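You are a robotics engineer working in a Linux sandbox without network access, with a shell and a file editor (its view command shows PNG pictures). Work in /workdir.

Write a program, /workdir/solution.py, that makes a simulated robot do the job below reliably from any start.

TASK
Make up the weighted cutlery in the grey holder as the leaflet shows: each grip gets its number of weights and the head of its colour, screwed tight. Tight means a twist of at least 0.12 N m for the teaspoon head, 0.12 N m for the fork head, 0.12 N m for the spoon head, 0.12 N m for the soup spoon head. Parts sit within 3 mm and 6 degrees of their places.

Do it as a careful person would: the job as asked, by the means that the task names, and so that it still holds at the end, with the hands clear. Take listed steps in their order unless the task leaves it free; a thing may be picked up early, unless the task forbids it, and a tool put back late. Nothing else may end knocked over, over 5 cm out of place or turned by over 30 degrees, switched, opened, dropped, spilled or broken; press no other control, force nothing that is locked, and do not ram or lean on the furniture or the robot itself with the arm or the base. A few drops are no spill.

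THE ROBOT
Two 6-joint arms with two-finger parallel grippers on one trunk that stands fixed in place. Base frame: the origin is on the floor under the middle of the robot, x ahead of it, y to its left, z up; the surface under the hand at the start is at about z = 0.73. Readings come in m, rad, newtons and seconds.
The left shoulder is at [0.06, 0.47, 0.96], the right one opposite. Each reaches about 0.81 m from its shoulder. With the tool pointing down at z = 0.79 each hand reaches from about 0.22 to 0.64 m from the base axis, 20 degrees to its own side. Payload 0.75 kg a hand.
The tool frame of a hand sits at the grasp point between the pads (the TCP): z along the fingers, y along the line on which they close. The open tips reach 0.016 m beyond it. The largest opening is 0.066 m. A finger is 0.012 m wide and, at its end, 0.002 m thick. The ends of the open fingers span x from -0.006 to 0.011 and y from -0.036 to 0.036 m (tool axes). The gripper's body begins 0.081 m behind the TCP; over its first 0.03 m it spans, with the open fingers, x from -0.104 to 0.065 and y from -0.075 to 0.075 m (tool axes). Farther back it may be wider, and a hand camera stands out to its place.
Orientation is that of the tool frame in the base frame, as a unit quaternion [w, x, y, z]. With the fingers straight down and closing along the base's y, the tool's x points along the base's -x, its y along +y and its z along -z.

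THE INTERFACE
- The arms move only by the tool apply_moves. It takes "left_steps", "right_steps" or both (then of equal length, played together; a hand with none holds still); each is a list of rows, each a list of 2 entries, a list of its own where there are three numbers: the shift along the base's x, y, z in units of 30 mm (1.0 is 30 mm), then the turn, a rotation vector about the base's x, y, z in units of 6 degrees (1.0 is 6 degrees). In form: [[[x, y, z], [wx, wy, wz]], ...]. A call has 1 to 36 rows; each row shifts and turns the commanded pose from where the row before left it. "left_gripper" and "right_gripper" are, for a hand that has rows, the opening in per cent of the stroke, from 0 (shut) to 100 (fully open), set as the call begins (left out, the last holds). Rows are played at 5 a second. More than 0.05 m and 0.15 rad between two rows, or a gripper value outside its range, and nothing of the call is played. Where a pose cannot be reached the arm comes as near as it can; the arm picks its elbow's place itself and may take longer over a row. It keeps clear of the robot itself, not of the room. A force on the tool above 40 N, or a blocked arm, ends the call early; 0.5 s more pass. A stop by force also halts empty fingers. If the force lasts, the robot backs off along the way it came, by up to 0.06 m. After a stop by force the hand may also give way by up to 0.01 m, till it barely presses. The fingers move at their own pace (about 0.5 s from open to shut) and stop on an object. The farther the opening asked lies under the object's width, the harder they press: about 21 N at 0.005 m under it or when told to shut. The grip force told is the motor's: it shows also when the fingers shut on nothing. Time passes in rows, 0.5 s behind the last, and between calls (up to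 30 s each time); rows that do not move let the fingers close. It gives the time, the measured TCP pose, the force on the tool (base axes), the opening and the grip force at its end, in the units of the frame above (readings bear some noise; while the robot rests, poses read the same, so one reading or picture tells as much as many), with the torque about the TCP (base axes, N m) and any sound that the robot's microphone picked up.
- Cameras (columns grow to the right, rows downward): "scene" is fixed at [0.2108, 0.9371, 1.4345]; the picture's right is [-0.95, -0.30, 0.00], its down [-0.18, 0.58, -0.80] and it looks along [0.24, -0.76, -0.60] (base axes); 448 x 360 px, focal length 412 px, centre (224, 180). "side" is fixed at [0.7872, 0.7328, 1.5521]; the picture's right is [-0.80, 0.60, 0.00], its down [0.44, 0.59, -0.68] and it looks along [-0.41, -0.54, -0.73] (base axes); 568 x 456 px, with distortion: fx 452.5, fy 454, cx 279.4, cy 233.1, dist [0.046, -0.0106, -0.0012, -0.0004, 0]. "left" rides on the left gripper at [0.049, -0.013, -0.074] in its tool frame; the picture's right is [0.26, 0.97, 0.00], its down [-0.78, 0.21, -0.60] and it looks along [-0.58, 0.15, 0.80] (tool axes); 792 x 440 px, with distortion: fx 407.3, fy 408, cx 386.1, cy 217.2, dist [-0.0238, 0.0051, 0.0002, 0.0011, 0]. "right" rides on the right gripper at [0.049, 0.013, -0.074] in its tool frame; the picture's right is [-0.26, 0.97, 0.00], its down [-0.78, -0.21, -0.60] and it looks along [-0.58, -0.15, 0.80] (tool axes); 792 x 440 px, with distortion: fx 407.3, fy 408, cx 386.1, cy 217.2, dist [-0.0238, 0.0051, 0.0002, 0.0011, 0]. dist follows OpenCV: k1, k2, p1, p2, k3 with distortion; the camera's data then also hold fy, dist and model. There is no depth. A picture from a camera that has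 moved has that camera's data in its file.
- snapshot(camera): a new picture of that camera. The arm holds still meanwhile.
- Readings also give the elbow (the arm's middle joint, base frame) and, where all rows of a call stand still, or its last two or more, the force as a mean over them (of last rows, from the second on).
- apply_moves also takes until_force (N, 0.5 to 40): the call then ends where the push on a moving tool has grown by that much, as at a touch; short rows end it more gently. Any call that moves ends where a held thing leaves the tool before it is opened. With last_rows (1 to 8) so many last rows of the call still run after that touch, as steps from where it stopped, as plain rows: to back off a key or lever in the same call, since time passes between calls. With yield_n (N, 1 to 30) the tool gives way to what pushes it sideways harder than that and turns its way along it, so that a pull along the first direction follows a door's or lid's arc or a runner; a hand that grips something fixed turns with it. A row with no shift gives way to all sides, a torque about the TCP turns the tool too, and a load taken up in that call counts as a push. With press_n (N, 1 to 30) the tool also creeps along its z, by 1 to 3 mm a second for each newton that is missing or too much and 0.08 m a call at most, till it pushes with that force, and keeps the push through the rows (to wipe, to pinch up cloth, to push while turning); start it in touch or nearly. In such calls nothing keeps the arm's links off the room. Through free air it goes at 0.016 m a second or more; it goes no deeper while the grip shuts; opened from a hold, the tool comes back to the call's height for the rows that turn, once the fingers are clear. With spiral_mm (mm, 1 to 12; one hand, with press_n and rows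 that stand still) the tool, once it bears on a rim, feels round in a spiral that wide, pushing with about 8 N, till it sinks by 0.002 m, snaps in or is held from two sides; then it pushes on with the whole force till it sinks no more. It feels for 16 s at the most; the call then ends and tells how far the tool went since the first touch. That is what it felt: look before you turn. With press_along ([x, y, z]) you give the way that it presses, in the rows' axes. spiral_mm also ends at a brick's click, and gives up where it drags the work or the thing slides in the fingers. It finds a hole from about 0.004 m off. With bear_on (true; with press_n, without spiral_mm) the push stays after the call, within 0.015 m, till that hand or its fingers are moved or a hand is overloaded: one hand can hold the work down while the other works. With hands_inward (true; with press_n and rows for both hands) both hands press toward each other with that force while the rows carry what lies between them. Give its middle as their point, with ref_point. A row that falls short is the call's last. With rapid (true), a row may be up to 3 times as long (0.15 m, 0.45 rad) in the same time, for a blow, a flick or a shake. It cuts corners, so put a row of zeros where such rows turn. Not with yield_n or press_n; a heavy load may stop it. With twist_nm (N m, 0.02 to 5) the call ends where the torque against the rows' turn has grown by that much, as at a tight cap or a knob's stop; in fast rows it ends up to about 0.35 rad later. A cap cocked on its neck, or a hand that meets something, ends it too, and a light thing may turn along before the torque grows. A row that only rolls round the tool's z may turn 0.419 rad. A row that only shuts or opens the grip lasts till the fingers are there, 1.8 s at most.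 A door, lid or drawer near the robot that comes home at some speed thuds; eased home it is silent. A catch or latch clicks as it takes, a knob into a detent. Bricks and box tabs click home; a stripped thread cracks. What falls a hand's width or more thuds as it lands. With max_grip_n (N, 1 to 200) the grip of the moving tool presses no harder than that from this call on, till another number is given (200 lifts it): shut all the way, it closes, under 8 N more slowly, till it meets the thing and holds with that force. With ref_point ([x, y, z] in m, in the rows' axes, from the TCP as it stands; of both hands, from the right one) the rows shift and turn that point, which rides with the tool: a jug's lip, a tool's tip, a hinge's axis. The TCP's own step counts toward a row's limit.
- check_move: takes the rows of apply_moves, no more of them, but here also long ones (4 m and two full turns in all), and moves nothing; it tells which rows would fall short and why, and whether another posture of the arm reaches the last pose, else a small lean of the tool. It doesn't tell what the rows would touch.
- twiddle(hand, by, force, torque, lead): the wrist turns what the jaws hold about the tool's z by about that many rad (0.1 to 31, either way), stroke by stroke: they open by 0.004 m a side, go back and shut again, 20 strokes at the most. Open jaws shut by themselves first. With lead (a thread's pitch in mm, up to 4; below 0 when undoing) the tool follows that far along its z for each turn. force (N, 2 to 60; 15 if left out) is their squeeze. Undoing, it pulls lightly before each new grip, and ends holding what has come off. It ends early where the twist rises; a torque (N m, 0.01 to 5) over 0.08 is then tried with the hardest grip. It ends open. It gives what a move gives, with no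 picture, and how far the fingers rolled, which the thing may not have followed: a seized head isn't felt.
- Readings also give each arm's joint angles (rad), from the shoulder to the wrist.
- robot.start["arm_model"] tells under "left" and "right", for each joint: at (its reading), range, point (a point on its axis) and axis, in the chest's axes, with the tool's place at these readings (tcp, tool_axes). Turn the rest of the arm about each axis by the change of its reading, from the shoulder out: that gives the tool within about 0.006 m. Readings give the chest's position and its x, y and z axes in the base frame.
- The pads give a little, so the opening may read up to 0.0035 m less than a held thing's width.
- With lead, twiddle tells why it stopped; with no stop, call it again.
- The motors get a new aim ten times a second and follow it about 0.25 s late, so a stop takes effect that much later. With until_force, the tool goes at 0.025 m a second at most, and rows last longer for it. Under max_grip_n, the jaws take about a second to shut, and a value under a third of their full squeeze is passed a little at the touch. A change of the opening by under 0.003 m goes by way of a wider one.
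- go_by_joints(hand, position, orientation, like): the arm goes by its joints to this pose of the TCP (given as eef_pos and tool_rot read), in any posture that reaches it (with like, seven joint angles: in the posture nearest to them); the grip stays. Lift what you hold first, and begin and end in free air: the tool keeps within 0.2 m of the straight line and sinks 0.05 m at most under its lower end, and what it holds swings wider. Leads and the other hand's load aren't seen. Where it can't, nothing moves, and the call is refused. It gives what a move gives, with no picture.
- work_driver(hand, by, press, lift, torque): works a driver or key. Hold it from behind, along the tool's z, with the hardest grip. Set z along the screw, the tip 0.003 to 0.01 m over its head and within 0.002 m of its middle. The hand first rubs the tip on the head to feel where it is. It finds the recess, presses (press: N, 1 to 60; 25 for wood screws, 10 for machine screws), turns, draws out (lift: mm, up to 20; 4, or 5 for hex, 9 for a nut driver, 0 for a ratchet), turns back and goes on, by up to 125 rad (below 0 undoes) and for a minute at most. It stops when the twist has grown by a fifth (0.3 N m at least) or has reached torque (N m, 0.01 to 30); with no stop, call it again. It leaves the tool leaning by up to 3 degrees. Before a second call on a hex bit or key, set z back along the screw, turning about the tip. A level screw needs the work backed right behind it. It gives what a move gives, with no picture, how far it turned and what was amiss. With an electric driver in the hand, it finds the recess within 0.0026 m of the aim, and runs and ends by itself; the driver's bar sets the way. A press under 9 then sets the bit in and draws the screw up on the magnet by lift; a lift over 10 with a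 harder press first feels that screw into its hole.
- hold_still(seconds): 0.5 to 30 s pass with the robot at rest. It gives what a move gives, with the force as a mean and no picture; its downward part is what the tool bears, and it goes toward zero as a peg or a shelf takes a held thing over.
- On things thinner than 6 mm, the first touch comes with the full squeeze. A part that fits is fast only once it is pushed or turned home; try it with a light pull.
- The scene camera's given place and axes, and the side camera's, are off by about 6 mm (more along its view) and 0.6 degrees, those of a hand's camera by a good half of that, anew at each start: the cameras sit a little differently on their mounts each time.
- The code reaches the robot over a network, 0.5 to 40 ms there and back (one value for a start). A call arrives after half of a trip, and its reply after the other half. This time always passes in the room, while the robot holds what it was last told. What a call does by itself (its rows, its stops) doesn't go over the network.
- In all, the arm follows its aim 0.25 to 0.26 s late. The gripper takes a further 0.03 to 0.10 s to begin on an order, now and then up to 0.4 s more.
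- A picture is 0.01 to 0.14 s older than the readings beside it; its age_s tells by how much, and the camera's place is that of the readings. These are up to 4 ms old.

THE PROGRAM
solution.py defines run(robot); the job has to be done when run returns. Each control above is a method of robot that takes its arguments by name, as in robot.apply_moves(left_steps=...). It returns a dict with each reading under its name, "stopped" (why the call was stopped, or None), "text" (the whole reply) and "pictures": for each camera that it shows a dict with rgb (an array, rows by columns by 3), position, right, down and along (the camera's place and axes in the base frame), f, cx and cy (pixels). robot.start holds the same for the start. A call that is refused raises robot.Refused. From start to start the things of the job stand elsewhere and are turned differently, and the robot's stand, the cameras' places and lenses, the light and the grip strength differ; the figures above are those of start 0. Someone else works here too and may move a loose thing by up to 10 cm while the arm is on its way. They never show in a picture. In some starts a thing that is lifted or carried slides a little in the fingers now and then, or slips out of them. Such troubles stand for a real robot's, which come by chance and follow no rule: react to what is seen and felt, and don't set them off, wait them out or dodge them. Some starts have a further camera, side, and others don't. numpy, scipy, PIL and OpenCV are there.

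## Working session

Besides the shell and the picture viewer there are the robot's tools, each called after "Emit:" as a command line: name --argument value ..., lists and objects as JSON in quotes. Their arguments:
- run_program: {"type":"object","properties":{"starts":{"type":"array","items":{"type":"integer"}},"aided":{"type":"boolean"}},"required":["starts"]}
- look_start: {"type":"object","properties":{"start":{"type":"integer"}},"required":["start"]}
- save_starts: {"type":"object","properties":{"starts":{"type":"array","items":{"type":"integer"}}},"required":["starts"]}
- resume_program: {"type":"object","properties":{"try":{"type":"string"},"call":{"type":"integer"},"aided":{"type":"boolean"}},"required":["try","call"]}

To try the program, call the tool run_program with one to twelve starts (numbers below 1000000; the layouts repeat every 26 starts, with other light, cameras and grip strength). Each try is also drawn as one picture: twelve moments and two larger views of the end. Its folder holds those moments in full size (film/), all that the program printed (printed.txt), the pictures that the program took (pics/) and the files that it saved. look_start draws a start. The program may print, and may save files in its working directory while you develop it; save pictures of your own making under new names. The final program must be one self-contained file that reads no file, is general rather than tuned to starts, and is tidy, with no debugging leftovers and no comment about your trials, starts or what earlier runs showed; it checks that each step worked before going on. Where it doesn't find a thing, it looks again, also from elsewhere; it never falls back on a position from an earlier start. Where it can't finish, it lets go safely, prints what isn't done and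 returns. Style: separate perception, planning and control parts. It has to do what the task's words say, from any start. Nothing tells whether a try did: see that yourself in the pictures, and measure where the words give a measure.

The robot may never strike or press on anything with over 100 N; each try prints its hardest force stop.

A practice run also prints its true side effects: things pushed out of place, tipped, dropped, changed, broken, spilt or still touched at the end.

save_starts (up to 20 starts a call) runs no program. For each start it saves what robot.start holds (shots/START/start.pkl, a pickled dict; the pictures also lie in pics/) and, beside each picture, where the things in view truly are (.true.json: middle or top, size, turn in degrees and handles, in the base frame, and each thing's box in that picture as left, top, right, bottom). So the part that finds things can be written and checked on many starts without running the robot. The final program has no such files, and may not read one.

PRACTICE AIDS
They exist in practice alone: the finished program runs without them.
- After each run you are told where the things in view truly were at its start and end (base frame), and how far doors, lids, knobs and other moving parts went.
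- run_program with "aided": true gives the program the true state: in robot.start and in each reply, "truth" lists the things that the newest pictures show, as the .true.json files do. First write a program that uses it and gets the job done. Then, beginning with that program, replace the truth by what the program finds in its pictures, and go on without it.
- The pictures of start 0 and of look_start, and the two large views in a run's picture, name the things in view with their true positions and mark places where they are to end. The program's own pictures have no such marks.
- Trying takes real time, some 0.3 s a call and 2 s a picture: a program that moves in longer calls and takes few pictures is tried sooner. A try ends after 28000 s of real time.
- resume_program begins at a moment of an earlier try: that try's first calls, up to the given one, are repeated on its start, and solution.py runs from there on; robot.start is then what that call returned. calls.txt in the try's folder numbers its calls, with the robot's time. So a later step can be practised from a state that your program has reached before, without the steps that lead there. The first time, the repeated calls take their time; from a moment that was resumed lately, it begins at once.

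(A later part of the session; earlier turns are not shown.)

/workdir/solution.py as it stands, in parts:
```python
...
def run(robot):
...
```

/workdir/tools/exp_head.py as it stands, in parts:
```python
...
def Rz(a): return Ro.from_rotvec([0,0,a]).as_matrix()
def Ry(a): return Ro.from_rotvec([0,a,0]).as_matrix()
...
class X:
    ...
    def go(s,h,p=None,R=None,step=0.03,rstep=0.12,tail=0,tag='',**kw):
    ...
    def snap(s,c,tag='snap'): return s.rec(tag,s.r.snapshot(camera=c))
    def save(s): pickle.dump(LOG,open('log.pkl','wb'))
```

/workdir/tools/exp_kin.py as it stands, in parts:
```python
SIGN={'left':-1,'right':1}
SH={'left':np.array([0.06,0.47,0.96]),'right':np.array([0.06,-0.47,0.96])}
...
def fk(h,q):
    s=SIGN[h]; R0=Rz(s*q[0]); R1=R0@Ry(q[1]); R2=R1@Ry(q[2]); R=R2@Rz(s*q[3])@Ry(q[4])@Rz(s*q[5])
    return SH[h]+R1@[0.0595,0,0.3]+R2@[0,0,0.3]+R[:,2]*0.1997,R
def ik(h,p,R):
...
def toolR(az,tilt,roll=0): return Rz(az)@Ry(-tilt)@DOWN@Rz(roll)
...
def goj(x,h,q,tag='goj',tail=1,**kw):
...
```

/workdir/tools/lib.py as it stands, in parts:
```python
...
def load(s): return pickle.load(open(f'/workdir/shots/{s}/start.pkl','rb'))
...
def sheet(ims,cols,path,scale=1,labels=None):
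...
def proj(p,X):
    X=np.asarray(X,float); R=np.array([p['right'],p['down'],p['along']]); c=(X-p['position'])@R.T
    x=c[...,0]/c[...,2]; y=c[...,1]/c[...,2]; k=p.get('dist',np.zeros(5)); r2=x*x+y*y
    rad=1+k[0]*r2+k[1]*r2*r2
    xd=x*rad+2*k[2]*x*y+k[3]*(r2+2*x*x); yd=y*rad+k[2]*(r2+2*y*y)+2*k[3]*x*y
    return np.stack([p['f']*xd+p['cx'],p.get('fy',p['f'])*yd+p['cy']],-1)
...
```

```bash
cd /workdir; cat > tools/fitkin.py <<'E'
import sys; sys.path.insert(0,'/workdir/tools')
from lib import *
exec(open('/workdir/tools/exp_head.py').read()); exec(open('/workdir/tools/exp_kin.py').read())
from scipy.optimize import least_squares
np.set_printoptions(precision=2,suppress=True,linewidth=200)
def chain(h,q):
    s=SIGN[h]; R0=Rz(s*q[0]); R1=R0@Ry(q[1]); R2=R1@Ry(q[2]); R3=R2@Rz(s*q[3]); R4=R3@Ry(q[4]); R=R4@Rz(s*q[5])
    e=SH[h]+R1@[0.0595,0,0.3]; w=e+R2@[0,0,.3]; p=w+R[:,2]*.1997
    return np.array([SH[h],SH[h],e,w,w,w]),np.array([[0,0,s],R0[:,1],R1[:,1],s*R2[:,2],R3[:,1],s*R[:,2]]),p,R
def grav(h,q):
    P,A,p,R=chain(h,q); m=[(1,(P[1]+P[2])/2+0,0.8),(2,P[2]*.5+P[3]*.5,0.75),(4,P[3]+R[:,2]*.1,0.75)]
    return np.array([sum(A[j]@np.cross(c-P[j],[0,0,-9.81*ms]) for k,c,ms in m if k>=j or (k==4)) for j in range(6)])
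GR={'off':(6,.1),'comp':(6,.02),'base':(3,.01),'baser':(3,.02),'tool':(3,.01),'toolr':(3,.05),'gain':(6,.03),'back':(6,.01),'len':(3,.005)}
def model(v,th):
    h=v['h']; q=np.delete(np.array(v['d'][h+'_joint angles']),2)
    dq=th.get('off',0)+th.get('comp',0)*grav(h,q)+th.get('gain',0)*(q-[.8,.4,1.3,0,1.5,0])+th.get('back',0)*v['dir']
    p0,R0=fk(h,q); p1,R1=fk(h,q+dq); tcp=np.array(v['d'][h+'_eef_pos'])
    if 'len' in th: P,A,_,_=chain(h,q); p1=p1+th['len'][0]*(P[2]-P[1])/.3+th['len'][1]*(P[3]-P[2])/.3
    Rb=Ro.from_rotvec(th.get('baser',np.zeros(3))).as_matrix()
    R2=Rb@R1@Ro.from_rotvec(th.get('toolr',np.zeros(3))).as_matrix(); p2=SH[h]+Rb@(p1+tcp-p0+R1@th.get('tool',np.zeros(3))-SH[h])+th.get('base',0)
    dR=R2@R0.T
    return dR@v['R'],p2+dR@(v['t']-tcp)
def fit(V,groups,show=False):
    def un(x):
        th={};i=0
        for g in groups: th[g]=x[i:i+GR[g][0]]*GR[g][1]; i+=GR[g][0]
        return th
    def err(x):
        th=un(x); out=[]
        for v in V:
            R,t=model(v,th); dR=v['Rt']@R.T; lever=np.array(v['d'][v['h']+'_eef_pos'])-v['t']
            out.append(np.r_[Ro.from_matrix(dR).as_rotvec()*57.3,(v['tt']-t+dR@lever-lever)*1000])
        return np.array(out)
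    s=least_squares(lambda x:np.r_[(err(x)/[.1,.1,.1,.5,.5,.5]).ravel(),x],np.zeros(sum(GR[g][0] for g in groups)),loss='soft_l1')
    E=err(s.x); print(groups,'rms',np.sqrt((E**2).mean(0)),'med',np.median(abs(E),0))
    if show:
        for g,a in un(s.x).items(): print('   ',g,a*(1000 if g in('base','tool','len') else 57.3))
    return E
if __name__=='__main__':
  V,X=pickle.load(open(sys.argv[1],'rb'))
  L=pickle.load(open('runs/'+sys.argv[1][7:-4]+'/log.pkl','rb'))
  for v in V:
    h=v['h']; Q=np.array([np.delete(d[h+'_joint angles'],2) for d in L if d['time']<=v['d']['time']]); v['dir']=np.zeros(6)
    for a,b in zip(Q,Q[1:]): v['dir']=np.where(abs(b-a)>.01,np.sign(b-a),v['dir'])
  for h in('left','right'):
    W=[v for v in V if v['h']==h and v['nobs']>=34]; print(h,len(W))
    for g in(['off'],['off','tool','toolr'],['off','base','tool','toolr'],['off','comp','tool','toolr'],['off','comp','base','tool','toolr'],['off','comp','base','tool','toolr','back'],['off','comp','base','tool','toolr','gain','back','baser','len']): E=fit(W,g,len(g)>3)
E
time python3 tools/fitkin.py tmp/ba_004_start22.pkl
```

```text
left 19
['off'] rms [0.1  0.17 0.1  1.8  1.09 0.78] med [0.08 0.09 0.1  1.67 0.82 0.5 ]
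['off', 'tool', 'toolr'] rms [0.07 0.1  0.05 0.36 0.35 0.51] med [0.03 0.06 0.02 0.3  0.24 0.42]
['off', 'base', 'tool', 'toolr'] rms [0.06 0.09 0.04 0.34 0.39 0.51] med [0.03 0.06 0.02 0.24 0.14 0.36]
    off [-0.17 -0.16  0.4   0.18  0.12  3.88]
    base [-1.25 -0.5  -0.38]
    tool [-2.87  0.15  3.71]
    toolr [-0.21  0.06 -0.84]
['off', 'comp', 'tool', 'toolr'] rms [0.08 0.1  0.04 0.35 0.33 0.52] med [0.03 0.06 0.01 0.29 0.24 0.35]
    off [-0.04 -0.32  0.66  0.16  0.06  4.  ]
    comp [ 0.    0.02 -0.04  0.15 -0.09  0.  ]
    tool [-2.8  -0.19  3.76]
    toolr [-0.2   0.05 -0.86]
['off', 'comp', 'base', 'tool', 'toolr'] rms [0.06 0.1  0.04 0.33 0.34 0.51] med [0.01 0.05 0.02 0.23 0.17 0.38]
    off [-0.15 -0.39  0.79  0.18  0.16  3.89]
    comp [ 0.    0.02 -0.1   0.04 -0.13  0.  ]
    base [-0.69 -0.82 -1.31]
    tool [-2.7   0.11  3.22]
    toolr [-0.21  0.05 -0.84]
['off', 'comp', 'base', 'tool', 'toolr', 'back'] rms [0.06 0.09 0.04 0.35 0.33 0.45] med [0.02 0.05 0.02 0.26 0.19 0.33]
    off [-0.16 -0.49  0.71  0.17  0.16  3.88]
    comp [-0.    0.04 -0.07  0.06 -0.03 -0.  ]
    base [-0.75 -0.91 -1.07]
    tool [-2.71  0.15  3.41]
    toolr [-0.21  0.05 -0.84]
    back [ 0.   -0.03  0.02 -0.01  0.02  0.  ]
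['off', 'comp', 'base', 'tool', 'toolr', 'gain', 'back', 'baser', 'len'] rms [0.05 0.08 0.04 0.33 0.3  0.32] med [0.02 0.05 0.03 0.16 0.19 0.18]
    off [-0.18 -0.98  2.01  0.31 -0.    3.87]
    comp [ 0.    0.11 -0.39 -0.04  0.3   0.  ]
    base [-0.8  -0.02 -0.43]
    tool [-2.81  0.05  3.94]
    toolr [-0.15  0.11 -0.83]
    gain [-0.05 -0.57 -0.23 -0.18 -0.13 -0.03]
    back [ 0.01 -0.03  0.01 -0.01  0.01  0.02]
    baser [ 0.02 -0.26 -0.01]
    len [0.15 1.08 0.  ]
right 16
['off'] rms [0.12 0.1  0.23 1.92 2.37 1.5 ] med [0.05 0.09 0.09 1.81 0.54 0.81]
['off', 'tool', 'toolr'] rms [0.13 0.09 0.08 0.9  0.55 0.47] med [0.1  0.08 0.04 0.62 0.46 0.43]
['off', 'base', 'tool', 'toolr'] rms [0.08 0.09 0.06 0.31 0.39 0.54] med [0.04 0.07 0.03 0.17 0.25 0.31]
    off [ 1.41  0.23 -0.68 -5.01 -0.14  1.39]
    base [-4.61  5.25 -3.53]
    tool [-3.04 -2.29  7.18]
    toolr [-0.23  0.04  0.34]
['off', 'comp', 'tool', 'toolr'] rms [0.06 0.11 0.06 0.78 0.56 0.46] med [0.06 0.06 0.03 0.71 0.37 0.45]
    off [ 2.08  0.1   0.1  -5.03 -0.19  1.93]
    comp [ 0.    0.02 -0.23  0.16  1.84  0.  ]
    tool [-3.37 -0.08 10.35]
    toolr [-0.18  0.1   0.46]
['off', 'comp', 'base', 'tool', 'toolr'] rms [0.05 0.06 0.06 0.34 0.41 0.45] med [0.04 0.04 0.04 0.18 0.21 0.26]
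    off [ 1.41  0.13  1.3  -5.02 -0.14  1.39]
    comp [-0.    0.01 -0.59  0.74  1.2  -0.  ]
    base [-4.72  5.63 -1.74]
    tool [-3.02 -2.45  8.86]
    toolr [-0.24  0.01  0.34]
['off', 'comp', 'base', 'tool', 'toolr', 'back'] rms [0.05 0.06 0.05 0.33 0.42 0.41] med [0.04 0.05 0.04 0.15 0.25 0.26]
    off [ 1.41  0.13  1.52 -5.02 -0.14  1.4 ]
    comp [ 0.    0.01 -0.65  0.72  1.33  0.  ]
    base [-4.59  5.64 -1.85]
    tool [-2.96 -2.41  8.74]
    toolr [-0.25  0.02  0.34]
    back [-0.    0.01 -0.01  0.    0.    0.  ]
['off', 'comp', 'base', 'tool', 'toolr', 'gain', 'back', 'baser', 'len'] rms [0.05 0.06 0.03 0.29 0.26 0.27] med [0.04 0.03 0.02 0.19 0.11 0.15]
    off [ 1.39 -0.29  1.91 -4.94 -0.1   1.41]
    comp [-0.   -0.03 -0.68  0.08  0.95  0.  ]
    base [-1.91  6.49 -3.92]
    tool [-2.66 -1.87  7.28]
    toolr [-0.34 -0.04  0.34]
    gain [ 0.27 -0.07 -0.38 -0.09 -0.31  0.13]
    back [ 0.   -0.01 -0.   -0.01  0.   -0.01]
    baser [-0.41  0.15  0.06]
    len [ 0.08 -0.87  0.  ]
real	2m5.260s
user	2m4.319s
sys	0m0.419s
```

```bash
cd /workdir
cat > tools/m1.py <<'E'
import sys; sys.path.insert(0,'/workdir/tools')
from lib import *
V,X=pickle.load(open('tmp/ba_004_start22.pkl','rb'))
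def tp(v):
    p=dict(v['p']); p['position']=v['tt']; p['right'],p['down'],p['along']=v['Rt'].T; return p
G=[v for v in V if v['nobs']>=40]
def warp(v,z,xr,yr,res):
    p=tp(v); xs=np.arange(xr[1],xr[0],-res); ys=np.arange(yr[1],yr[0],-res)
    Gd=np.stack([*np.meshgrid(xs,ys,indexing='ij'),np.full((len(xs),len(ys)),z)],-1); uv=proj(p,Gd).astype(np.float32)
    return cv2.remap(p['rgb'],uv[...,0],uv[...,1],cv2.INTER_CUBIC),(uv[...,0]>0)&(uv[...,0]<791)&(uv[...,1]>0)&(uv[...,1]<439)
if __name__=='__main__':
    H=X[(X[:,0]<.47)&(X[:,0]>.41)&(abs(X[:,1]-.08)<.13)]; print(np.percentile(H[:,2],[10,25,50,75,90]))
    ims=[]
    for z in (0.734,0.762,0.766):
        S=[];
        for v in G:
            if v['d']['%s_grip_width'%v['h']]<.05: continue
            a,ok=warp(v,z,(.41,.51),(-.09,.24),.0002); a=a.astype(float); a[~ok]=np.nan; S.append(a)
        m=np.nanmedian(S,0); ims.append((255*(m/255)**.6).astype(np.uint8))
    sheet(ims,1,'tmp/a.png')
E
time python3 tools/m1.py 2>&1 | grep -v Warn
```

```text
[0.73531726 0.73762278 0.73798763 0.73821572 0.75085662]
real	0m42.169s
user	0m34.273s
sys	0m9.133s
```

View /workdir/tmp/a.png

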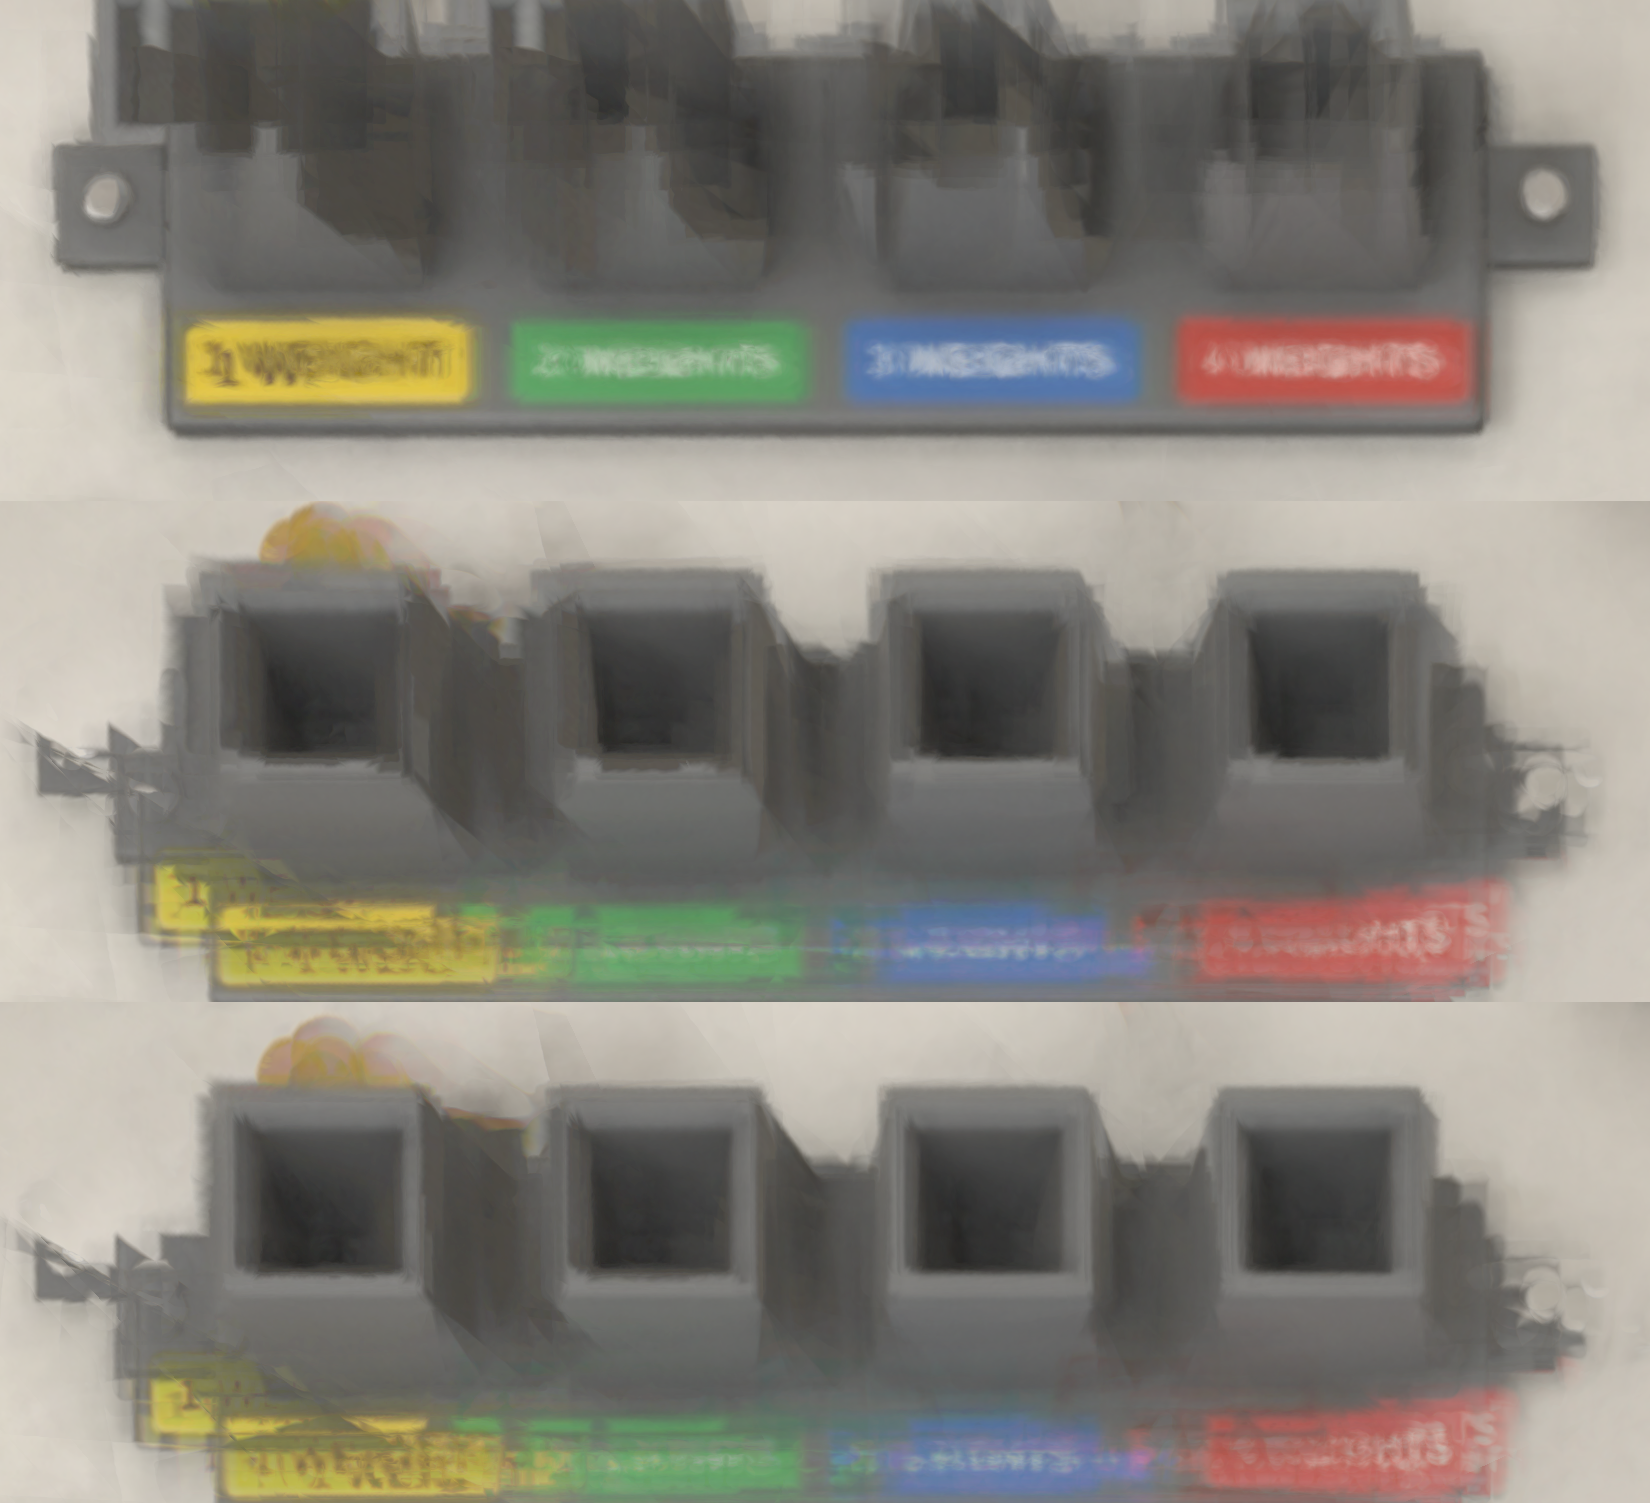

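```bash
cd /workdir; cat > tools/m2.py <<'E'
import sys; sys.path.insert(0,'/workdir/tools')
from lib import *
ims=[]
for s in (0,1,2,3,4,5,12,22):
    d=load(s); im=d['pictures']['left']['rgb']
    a=np.concatenate([im[85:185,205:305],im[155:255,485:585]],1); ims.append(cv2.resize((255*(a/255)**.6).astype(np.uint8),None,fx=2,fy=2,interpolation=cv2.INTER_CUBIC))
V,X=pickle.load(open('tmp/ba_004_start22.pkl','rb'))
for k in (3,5,7,11):
    im=[v for v in V if v['h']=='left' and v['d']['left_grip_width']>.05][k]['p']['rgb']
    a=np.concatenate([im[85:185,205:305],im[155:255,485:585]],1); ims.append(cv2.resize((255*(a/255)**.6).astype(np.uint8),None,fx=2,fy=2,interpolation=cv2.INTER_CUBIC))
for i in ims: i[::50,::2]=(255,0,0); i[::2,::50]=(255,0,0)
sheet(ims,4,'tmp/a.png')
E
python3 tools/m2.py
```

```text
(no output)
```

View /workdir/tmp/a.png

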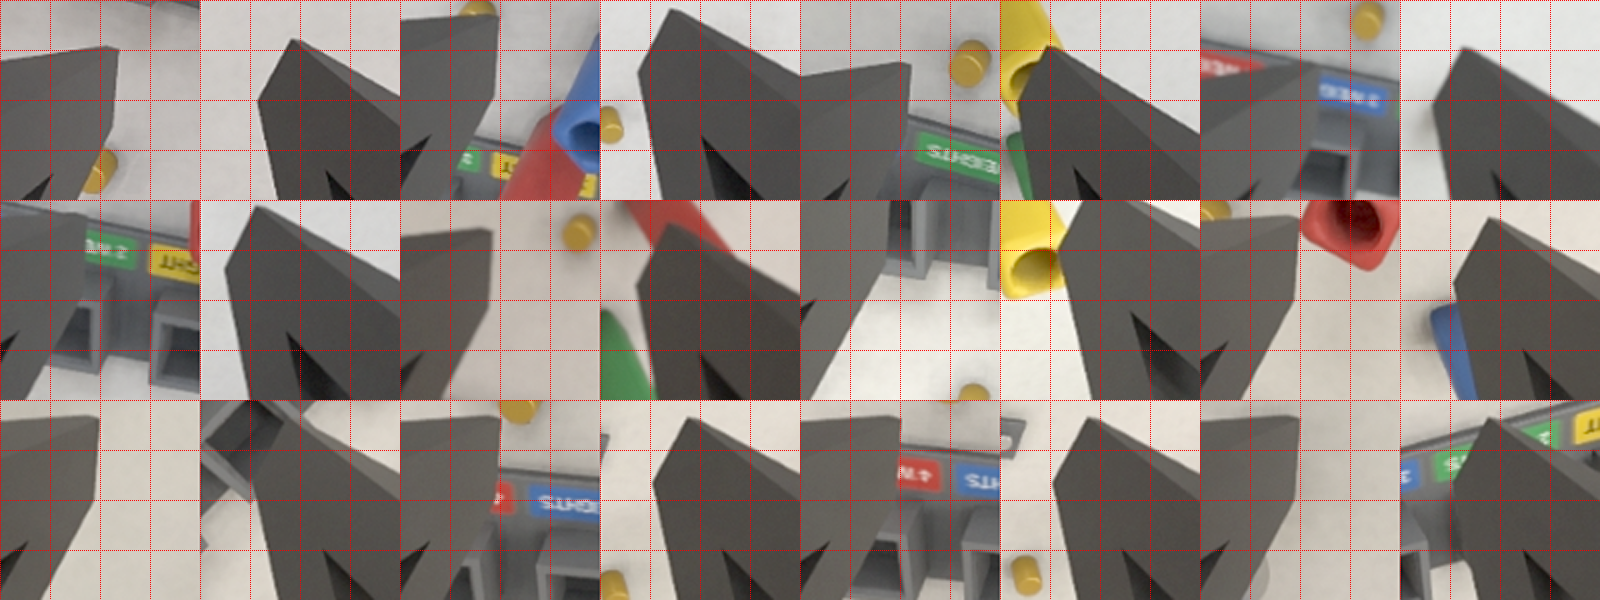

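```bash
cd /workdir; cat >> tools/exp_kin.py <<'E'
def lookq(h,target,dist,az,tilt,up=0.0):
    s=-SIGN[h]; R=toolR(az,tilt); al=np.array([-.58+up,s*.15,.8]); al/=np.linalg.norm(al)
    p=np.array(target)-R@(al*dist+[.049,-s*.013,-.074]); return p,R
def radial(h,p): return np.arctan2(p[1]-SH[h][1],p[0]-SH[h][0])
E
cat tools/exp_head.py tools/exp_kin.py - > solution.py <<'E'
def run(robot):
    x=X(robot)
    def visit(h,t,dist,daz,tilt,safe=1.0):
        p,R=lookq(h,t,dist,radial(h,t)+daz*D,tilt*D); q=ik(h,p,R); qa=ik(h,[p[0],p[1],safe],R)
        if q is None or qa is None: print('no',t,dist,daz,tilt); return
        goj(x,h,qa); goj(x,h,q,tail=2); x.snap(h,'part'); goj(x,h,qa)
    try:
        for h in('left','right'):
            s=-SIGN[h]
            goj(x,h,ik(h,[0.33,s*0.55 if s>0 else -.42,1.0 if s>0 else .86],toolR(0,0)))
        goj(x,'left',ik('left',[0.40,.52,0.93],toolR(60*D,0)))
        for h in('left','right'):
            for g in(100,80,60,40,20,0):
                x.go(h,grip=g,tail=3); x.snap(h,'fing')
            x.go(h,grip=100,tail=3)
        goj(x,'right',ik('right',[0.33,-.42,1.0],toolR(0,0)))
        visit('right',[.662,-.296,.77],.15,0,50)
        visit('right',[.662,-.296,.77],.15,-50,50)
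        visit('right',[.662,-.296,.75],.13,-25,20)
        visit('right',[.563,-.115,.79],.19,-10,45)
        visit('right',[.33,-.11,.785],.17,0,45)
        visit('right',[.33,-.11,.785],.17,45,45)
        visit('right',[.46,-.13,.785],.17,-40,45)
        visit('right',[.46,-.13,.785],.17,0,45)
        visit('right',[.394,-.216,.74],.12,0,0)
        goj(x,'right',ik('right',[0.33,-.5,1.0],toolR(0,0)))
        visit('left',[.501,.329,.838],.13,0,0)
        visit('left',[.501,.329,.838],.13,0,-20)
        visit('left',[.589,.576,.80],.16,0,40)
        visit('left',[.46,.175,.768],.14,0,0)
        visit('left',[.46,.175,.768],.14,40,-5)
        visit('left',[.46,.11,.768],.14,40,10)
    finally:
        x.save()
E
```

```text
(no output)
```

Emit:
run_program --starts '[22]'

```text
start 22: the program ran to its end; ended at 109 s after 79 calls; force stops 0; side effects: none; picture: runs/005_start22/film.png
truly, at the start (base frame, m): cutlery grip middle [0.288, 0.464, 0.784], turned 11.0 degrees; grip weight middle [0.387, 0.222, 0.74], turned 126.0 degrees; cutlery grip middle [0.347, 0.439, 0.784], turned 170.0 degrees; grip weight middle [0.558, 0.258, 0.74], turned 94.0 degrees; grip weight middle [0.386, 0.013, 0.74], turned -153.0 degrees; cutlery grip middle [0.589, 0.576, 0.784], turned 129.0 degrees; grip weight middle [0.58, 0.139, 0.74], turned 34.0 degrees; grip weight middle [0.394, -0.216, 0.74], turned -42.0 degrees; grip weight middle [0.511, 0.179, 0.74], turned 72.0 degrees; cutlery grip middle [0.501, 0.329, 0.784], turned -103.0 degrees; grip weight middle [0.354, 0.104, 0.74], turned -35.0 degrees; grip weight middle [0.444, 0.498, 0.74], turned -36.0 degrees; grip weight middle [0.533, 0.017, 0.74], turned -93.0 degrees; grip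 weight middle [0.7, 0.315, 0.74], turned -168.0 degrees; teaspoon head middle [0.662, -0.296, 0.781], turned 0.0 degrees; fork head middle [0.563, -0.115, 0.799], turned -102.0 degrees
truly, at the end (base frame, m): cutlery grip middle [0.288, 0.464, 0.784], turned 11.0 degrees; grip weight middle [0.387, 0.222, 0.74], turned 126.0 degrees; cutlery grip middle [0.347, 0.439, 0.784], turned 170.0 degrees; grip weight middle [0.558, 0.258, 0.74], turned 94.0 degrees; grip weight middle [0.386, 0.013, 0.74], turned -153.0 degrees; cutlery grip middle [0.589, 0.576, 0.784], turned 129.0 degrees; grip weight middle [0.58, 0.139, 0.74], turned 34.0 degrees; grip weight middle [0.394, -0.216, 0.74], turned -42.0 degrees; grip weight middle [0.511, 0.179, 0.74], turned 72.0 degrees; cutlery grip middle [0.501, 0.329, 0.784], turned -103.0 degrees; grip weight middle [0.354, 0.104, 0.74], turned -35.0 degrees; grip weight middle [0.444, 0.498, 0.74], turned -36.0 degrees; grip weight middle [0.533, 0.017, 0.74], turned -93.0 degrees; grip weight middle [0.7, 0.315, 0.74], turned -168.0 degrees; teaspoon head middle [0.662, -0.296, 0.781], turned 0.0 degrees; fork head middle [0.563, -0.115, 0.799], turned -102.0 degrees
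 left t 8.6 p [0.3961 0.5188 0.9323] err [-3.9 -1.2  2.3] rot [ 0.64  0.5  -0.1 ] F [-4.1, -0.5, 0.1] T [-0.05, 0.11, 0.03] w 0.0659 0.1 None
 left t 10.0 p [0.3971 0.5189 0.9321] err [-2.9 -1.1  2.1] rot [ 0.6   0.34 -0.1 ] F [-4.3, 0.0, -0.3] T [0.05, 0.03, -0.01] w 0.0531 0.0 None
 left t 11.6 p [0.3974 0.5189 0.9322] err [-2.6 -1.1  2.2] rot [ 0.6   0.34 -0.1 ] F [-3.3, -0.7, -0.5] T [0.05, 0.09, 0.0] w 0.0398 0.1 None
 left t 13.2 p [0.3974 0.5193 0.9322] err [-2.6 -0.7  2.2] rot [ 0.6   0.34 -0.1 ] F [-4.4, -1.3, -0.7] T [-0.05, -0.05, -0.02] w 0.0258 0.0 None
 left t 14.8 p [0.3976 0.5191 0.9323] err [-2.4 -0.9  2.3] rot [ 0.6   0.34 -0.1 ] F [-1.6, -0.1, 0.8] T [0.04, 0.11, 0.0] w 0.0132 0.2 None
 left t 16.3 p [0.3978 0.5189 0.9324] err [-2.2 -1.1  2.4] rot [ 0.5   0.29 -0.25] F [-1.4, 0.4, 0.5] T [0.04, 0.08, -0.02] w 0.0004 25.6 None
 left t 18.1 p [0.3983 0.5188 0.9327] err [-1.7 -1.2  2.7] rot [ 0.65  0.24 -0.16] F [-0.8, 0.1, -0.1] T [0.01, 0.12, -0.04] w 0.0658 0.1 None
 right t 19.4 p [ 0.3262 -0.4192  0.8653] err [-3.8  0.8  5.3] rot [0.92 0.69 0.  ] F [2.9, 0.4, -0.9] T [-0.04, 0.07, 0.03] w 0.066 0.1 None
 right t 20.8 p [ 0.3263 -0.4196  0.8653] err [-3.7  0.4  5.3] rot [ 0.8   0.57 -0.11] F [3.8, 0.7, -0.8] T [0.04, 0.0, -0.04] w 0.0532 0.2 None
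 right t 22.4 p [ 0.3262 -0.4192  0.8654] err [-3.8  0.8  5.4] rot [0.92 0.69 0.  ] F [0.9, 1.1, -1.8] T [-0.04, -0.16, 0.04] w 0.0398 0.0 None
 right t 23.9 p [ 0.3262 -0.4195  0.8654] err [-3.8  0.5  5.4] rot [ 0.8   0.57 -0.11] F [1.9, -0.2, -1.4] T [0.04, 0.0, -0.03] w 0.0258 0.0 None
 right t 25.5 p [ 0.3261 -0.4192  0.8655] err [-3.9  0.8  5.5] rot [0.92 0.57 0.11] F [1.5, 0.2, 0.0] T [-0.01, 0.06, 0.03] w 0.0131 0.0 None
 right t 26.9 p [ 0.3262 -0.4195  0.8654] err [-3.8  0.5  5.4] rot [0.92 0.57 0.  ] F [2.1, 0.8, -0.6] T [0.02, 0.14, -0.03] w 0.0 26.0 None
 right t 28.7 p [ 0.3263 -0.4196  0.8654] err [-3.7  0.4  5.4] rot [ 0.8   0.46 -0.34] F [2.2, 0.0, 0.0] T [0.0, 0.14, 0.01] w 0.0659 0.0 None
no [0.662, -0.296, 0.77] 0.15 0 50
no [0.33, -0.11, 0.785] 0.17 0 45
no [0.46, -0.13, 0.785] 0.17 0 45
```

```bash
cd /workdir; python3 -c "
import sys; sys.path.insert(0,'tools')
from lib import *
L=pickle.load(open('runs/005_start22/log.pkl','rb'))
g=lambda a:(255*(a/255)**.7).astype(np.uint8)
P=[g(list(d['pictures'].values())[0]['rgb'])[:,130:660] for d in L if d['tag']=='part']
sheet(P,3,'tmp/a.png',1,list(range(12)))
P=[g(list(d['pictures'].values())[0]['rgb']) for d in L if d['tag']=='fing']
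sheet(P[:6]+P[6:12:2],3,'tmp/b.png',.6)
"
```

```text
(no output)
```

View /workdir/tmp/a.png

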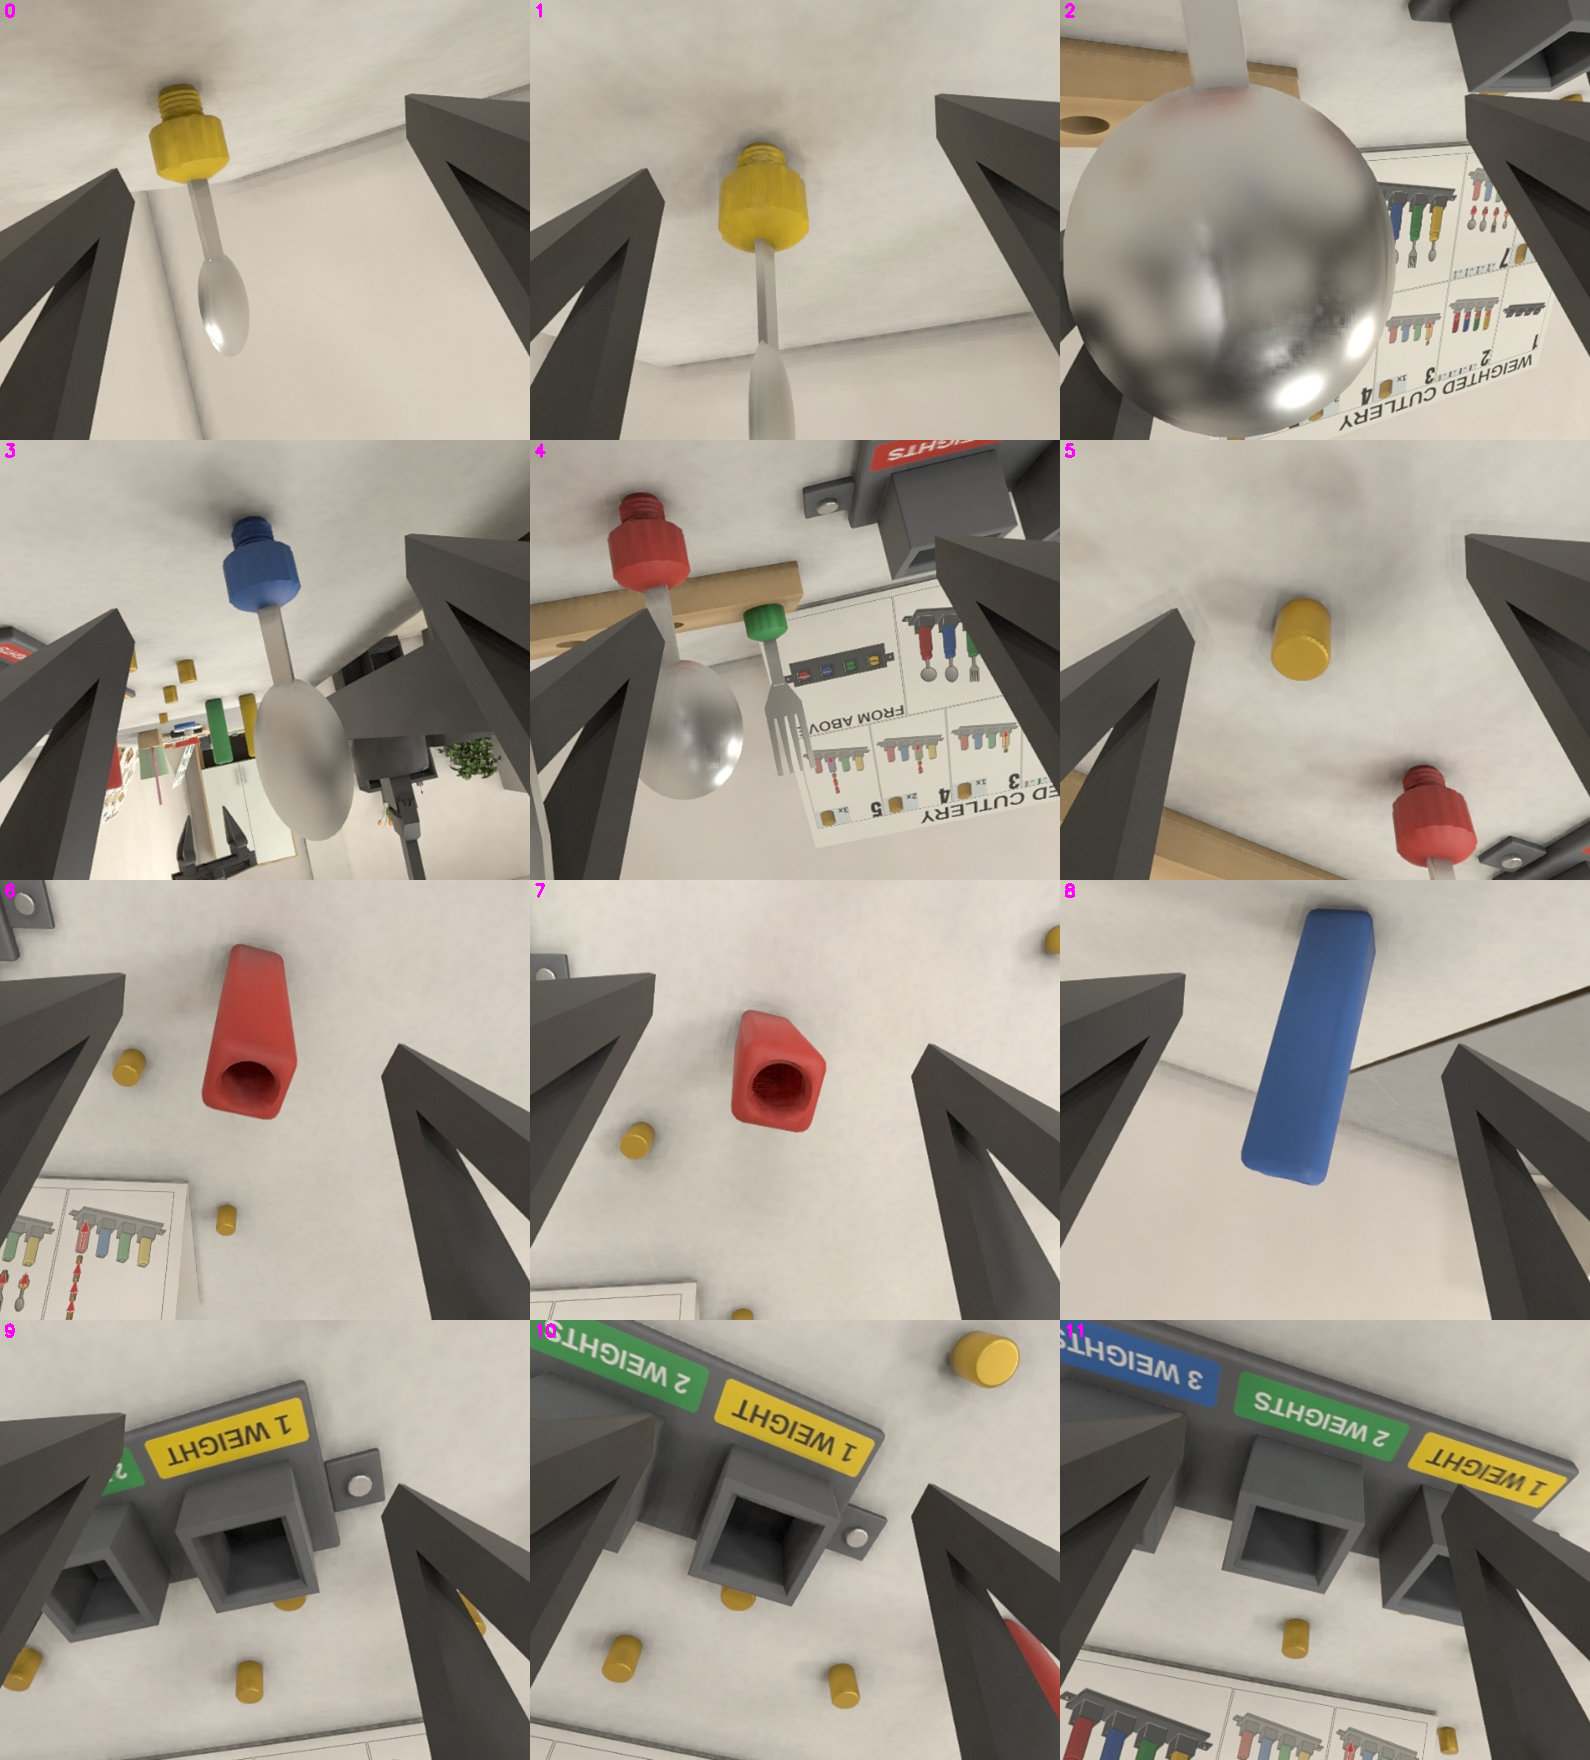

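View /workdir/tmp/b.png

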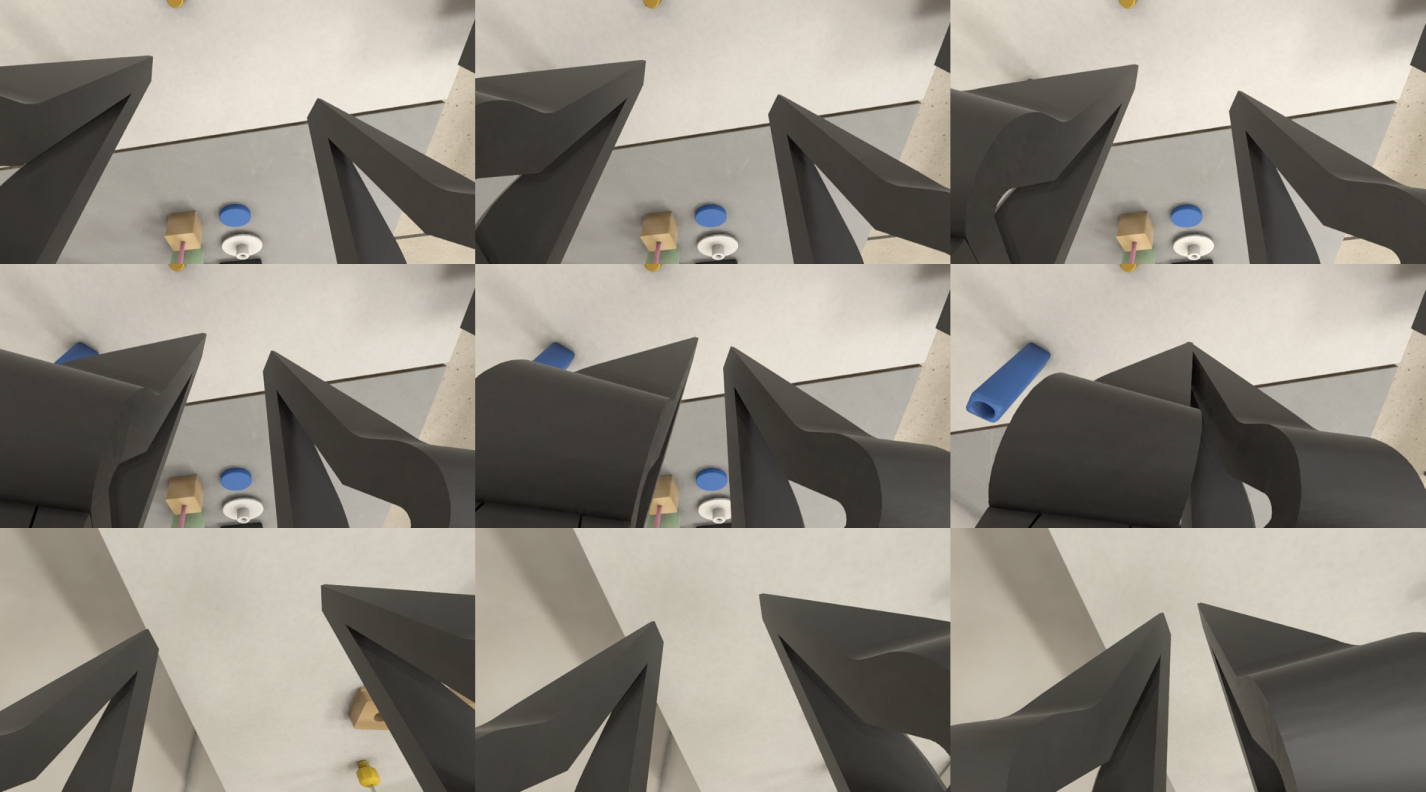

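```bash
cd /workdir
cat > tools/fing.py <<'E'
import sys; sys.path.insert(0,'/workdir/tools')
from lib import *
from scipy.spatial.transform import Rotation as Ro
from scipy.optimize import least_squares
np.set_printoptions(precision=2,suppress=True,linewidth=200)
d0=load(0); MR={h:np.array(d0['arm_model'][h]['tool_axes'])@np.array([d0['pictures'][h][k] for k in('right','down','along')]).T for h in('left','right')}
MP={'left':np.array([.0487,-.013,-.0746]),'right':np.array([.0487,.013,-.0746])}
pics=[]
for s in range(26):
    d=load(s)
    for j,h in enumerate(('left','right')): pics.append((2*s+j,h,d[h+'_grip_width'],d['pictures'][h]))
for d in pickle.load(open('runs/005_start22/log.pkl','rb')):
    if d['tag']=='fing':
        h,p=list(d['pictures'].items())[0]
        if d[h+'_grip_width']>.01: pics.append((44+(h=='right'),h,d[h+'_grip_width'],p))
def cam(h,m,p):
    R=Ro.from_rotvec(m[:3]).as_matrix()@MR[h]; q=dict(p); q['position']=MP[h]+m[3:]; q['right'],q['down'],q['along']=R.T; return q
def ray(q,uv,y):
    K=np.array([[q['f'],0,q['cx']],[0,q['fy'],q['cy']],[0,0,1]]); n=cv2.undistortPoints(np.array([[uv]],float),K,q['dist']).ravel()
    d=np.array([q['right'],q['down'],q['along']]).T@np.r_[n,1]; return q['position']+d*(y-q['position'][1])/d[1]
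if __name__=='__main__':
  q=cam('left',np.zeros(6),pics[0][3])
  for uv,y in(((264,109),-.033),((261,148),-.033),((121,439),-.033),((531,175),.033),((514,205),.033),((562,439),.033),((231,171),-.033),((549,241),.033),((735,331),.033),((90,206),-.033)): print(uv,ray(q,uv,y)*1000)
  q=cam('right',np.zeros(6),pics[0][3])
  for uv,y in(((520,102),.033),((523,141),.033),((708,439),.033),((258,169),-.033),((274,200),-.033),((231,439),-.033)): print(uv,ray(q,uv,y)*1000)
E
python3 tools/fing.py
```

```text
(264, 109) [  2.29 -33.    25.13]
(261, 148) [ -9.54 -33.    25.92]
(121, 439) [-14.26 -33.   -49.26]
(531, 175) [ 9.62 33.    8.82]
(514, 205) [ 0.48 33.    9.05]
(562, 439) [-10.93  33.   -42.81]
(231, 171) [ -0.17 -33.    -2.09]
(549, 241) [  5.5   33.   -10.75]
(735, 331) [ 23.6   33.   -46.87]
(90, 206) [ 22.36 -33.   -45.6 ]
(520, 102) [ 9.42 33.   11.89]
(523, 141) [-0.18 33.   11.72]
(708, 439) [  1.22  33.   -56.06]
(258, 169) [  5.78 -33.    18.13]
(274, 200) [ -4.37 -33.    18.16]
(231, 439) [-16.57 -33.   -40.34]
```

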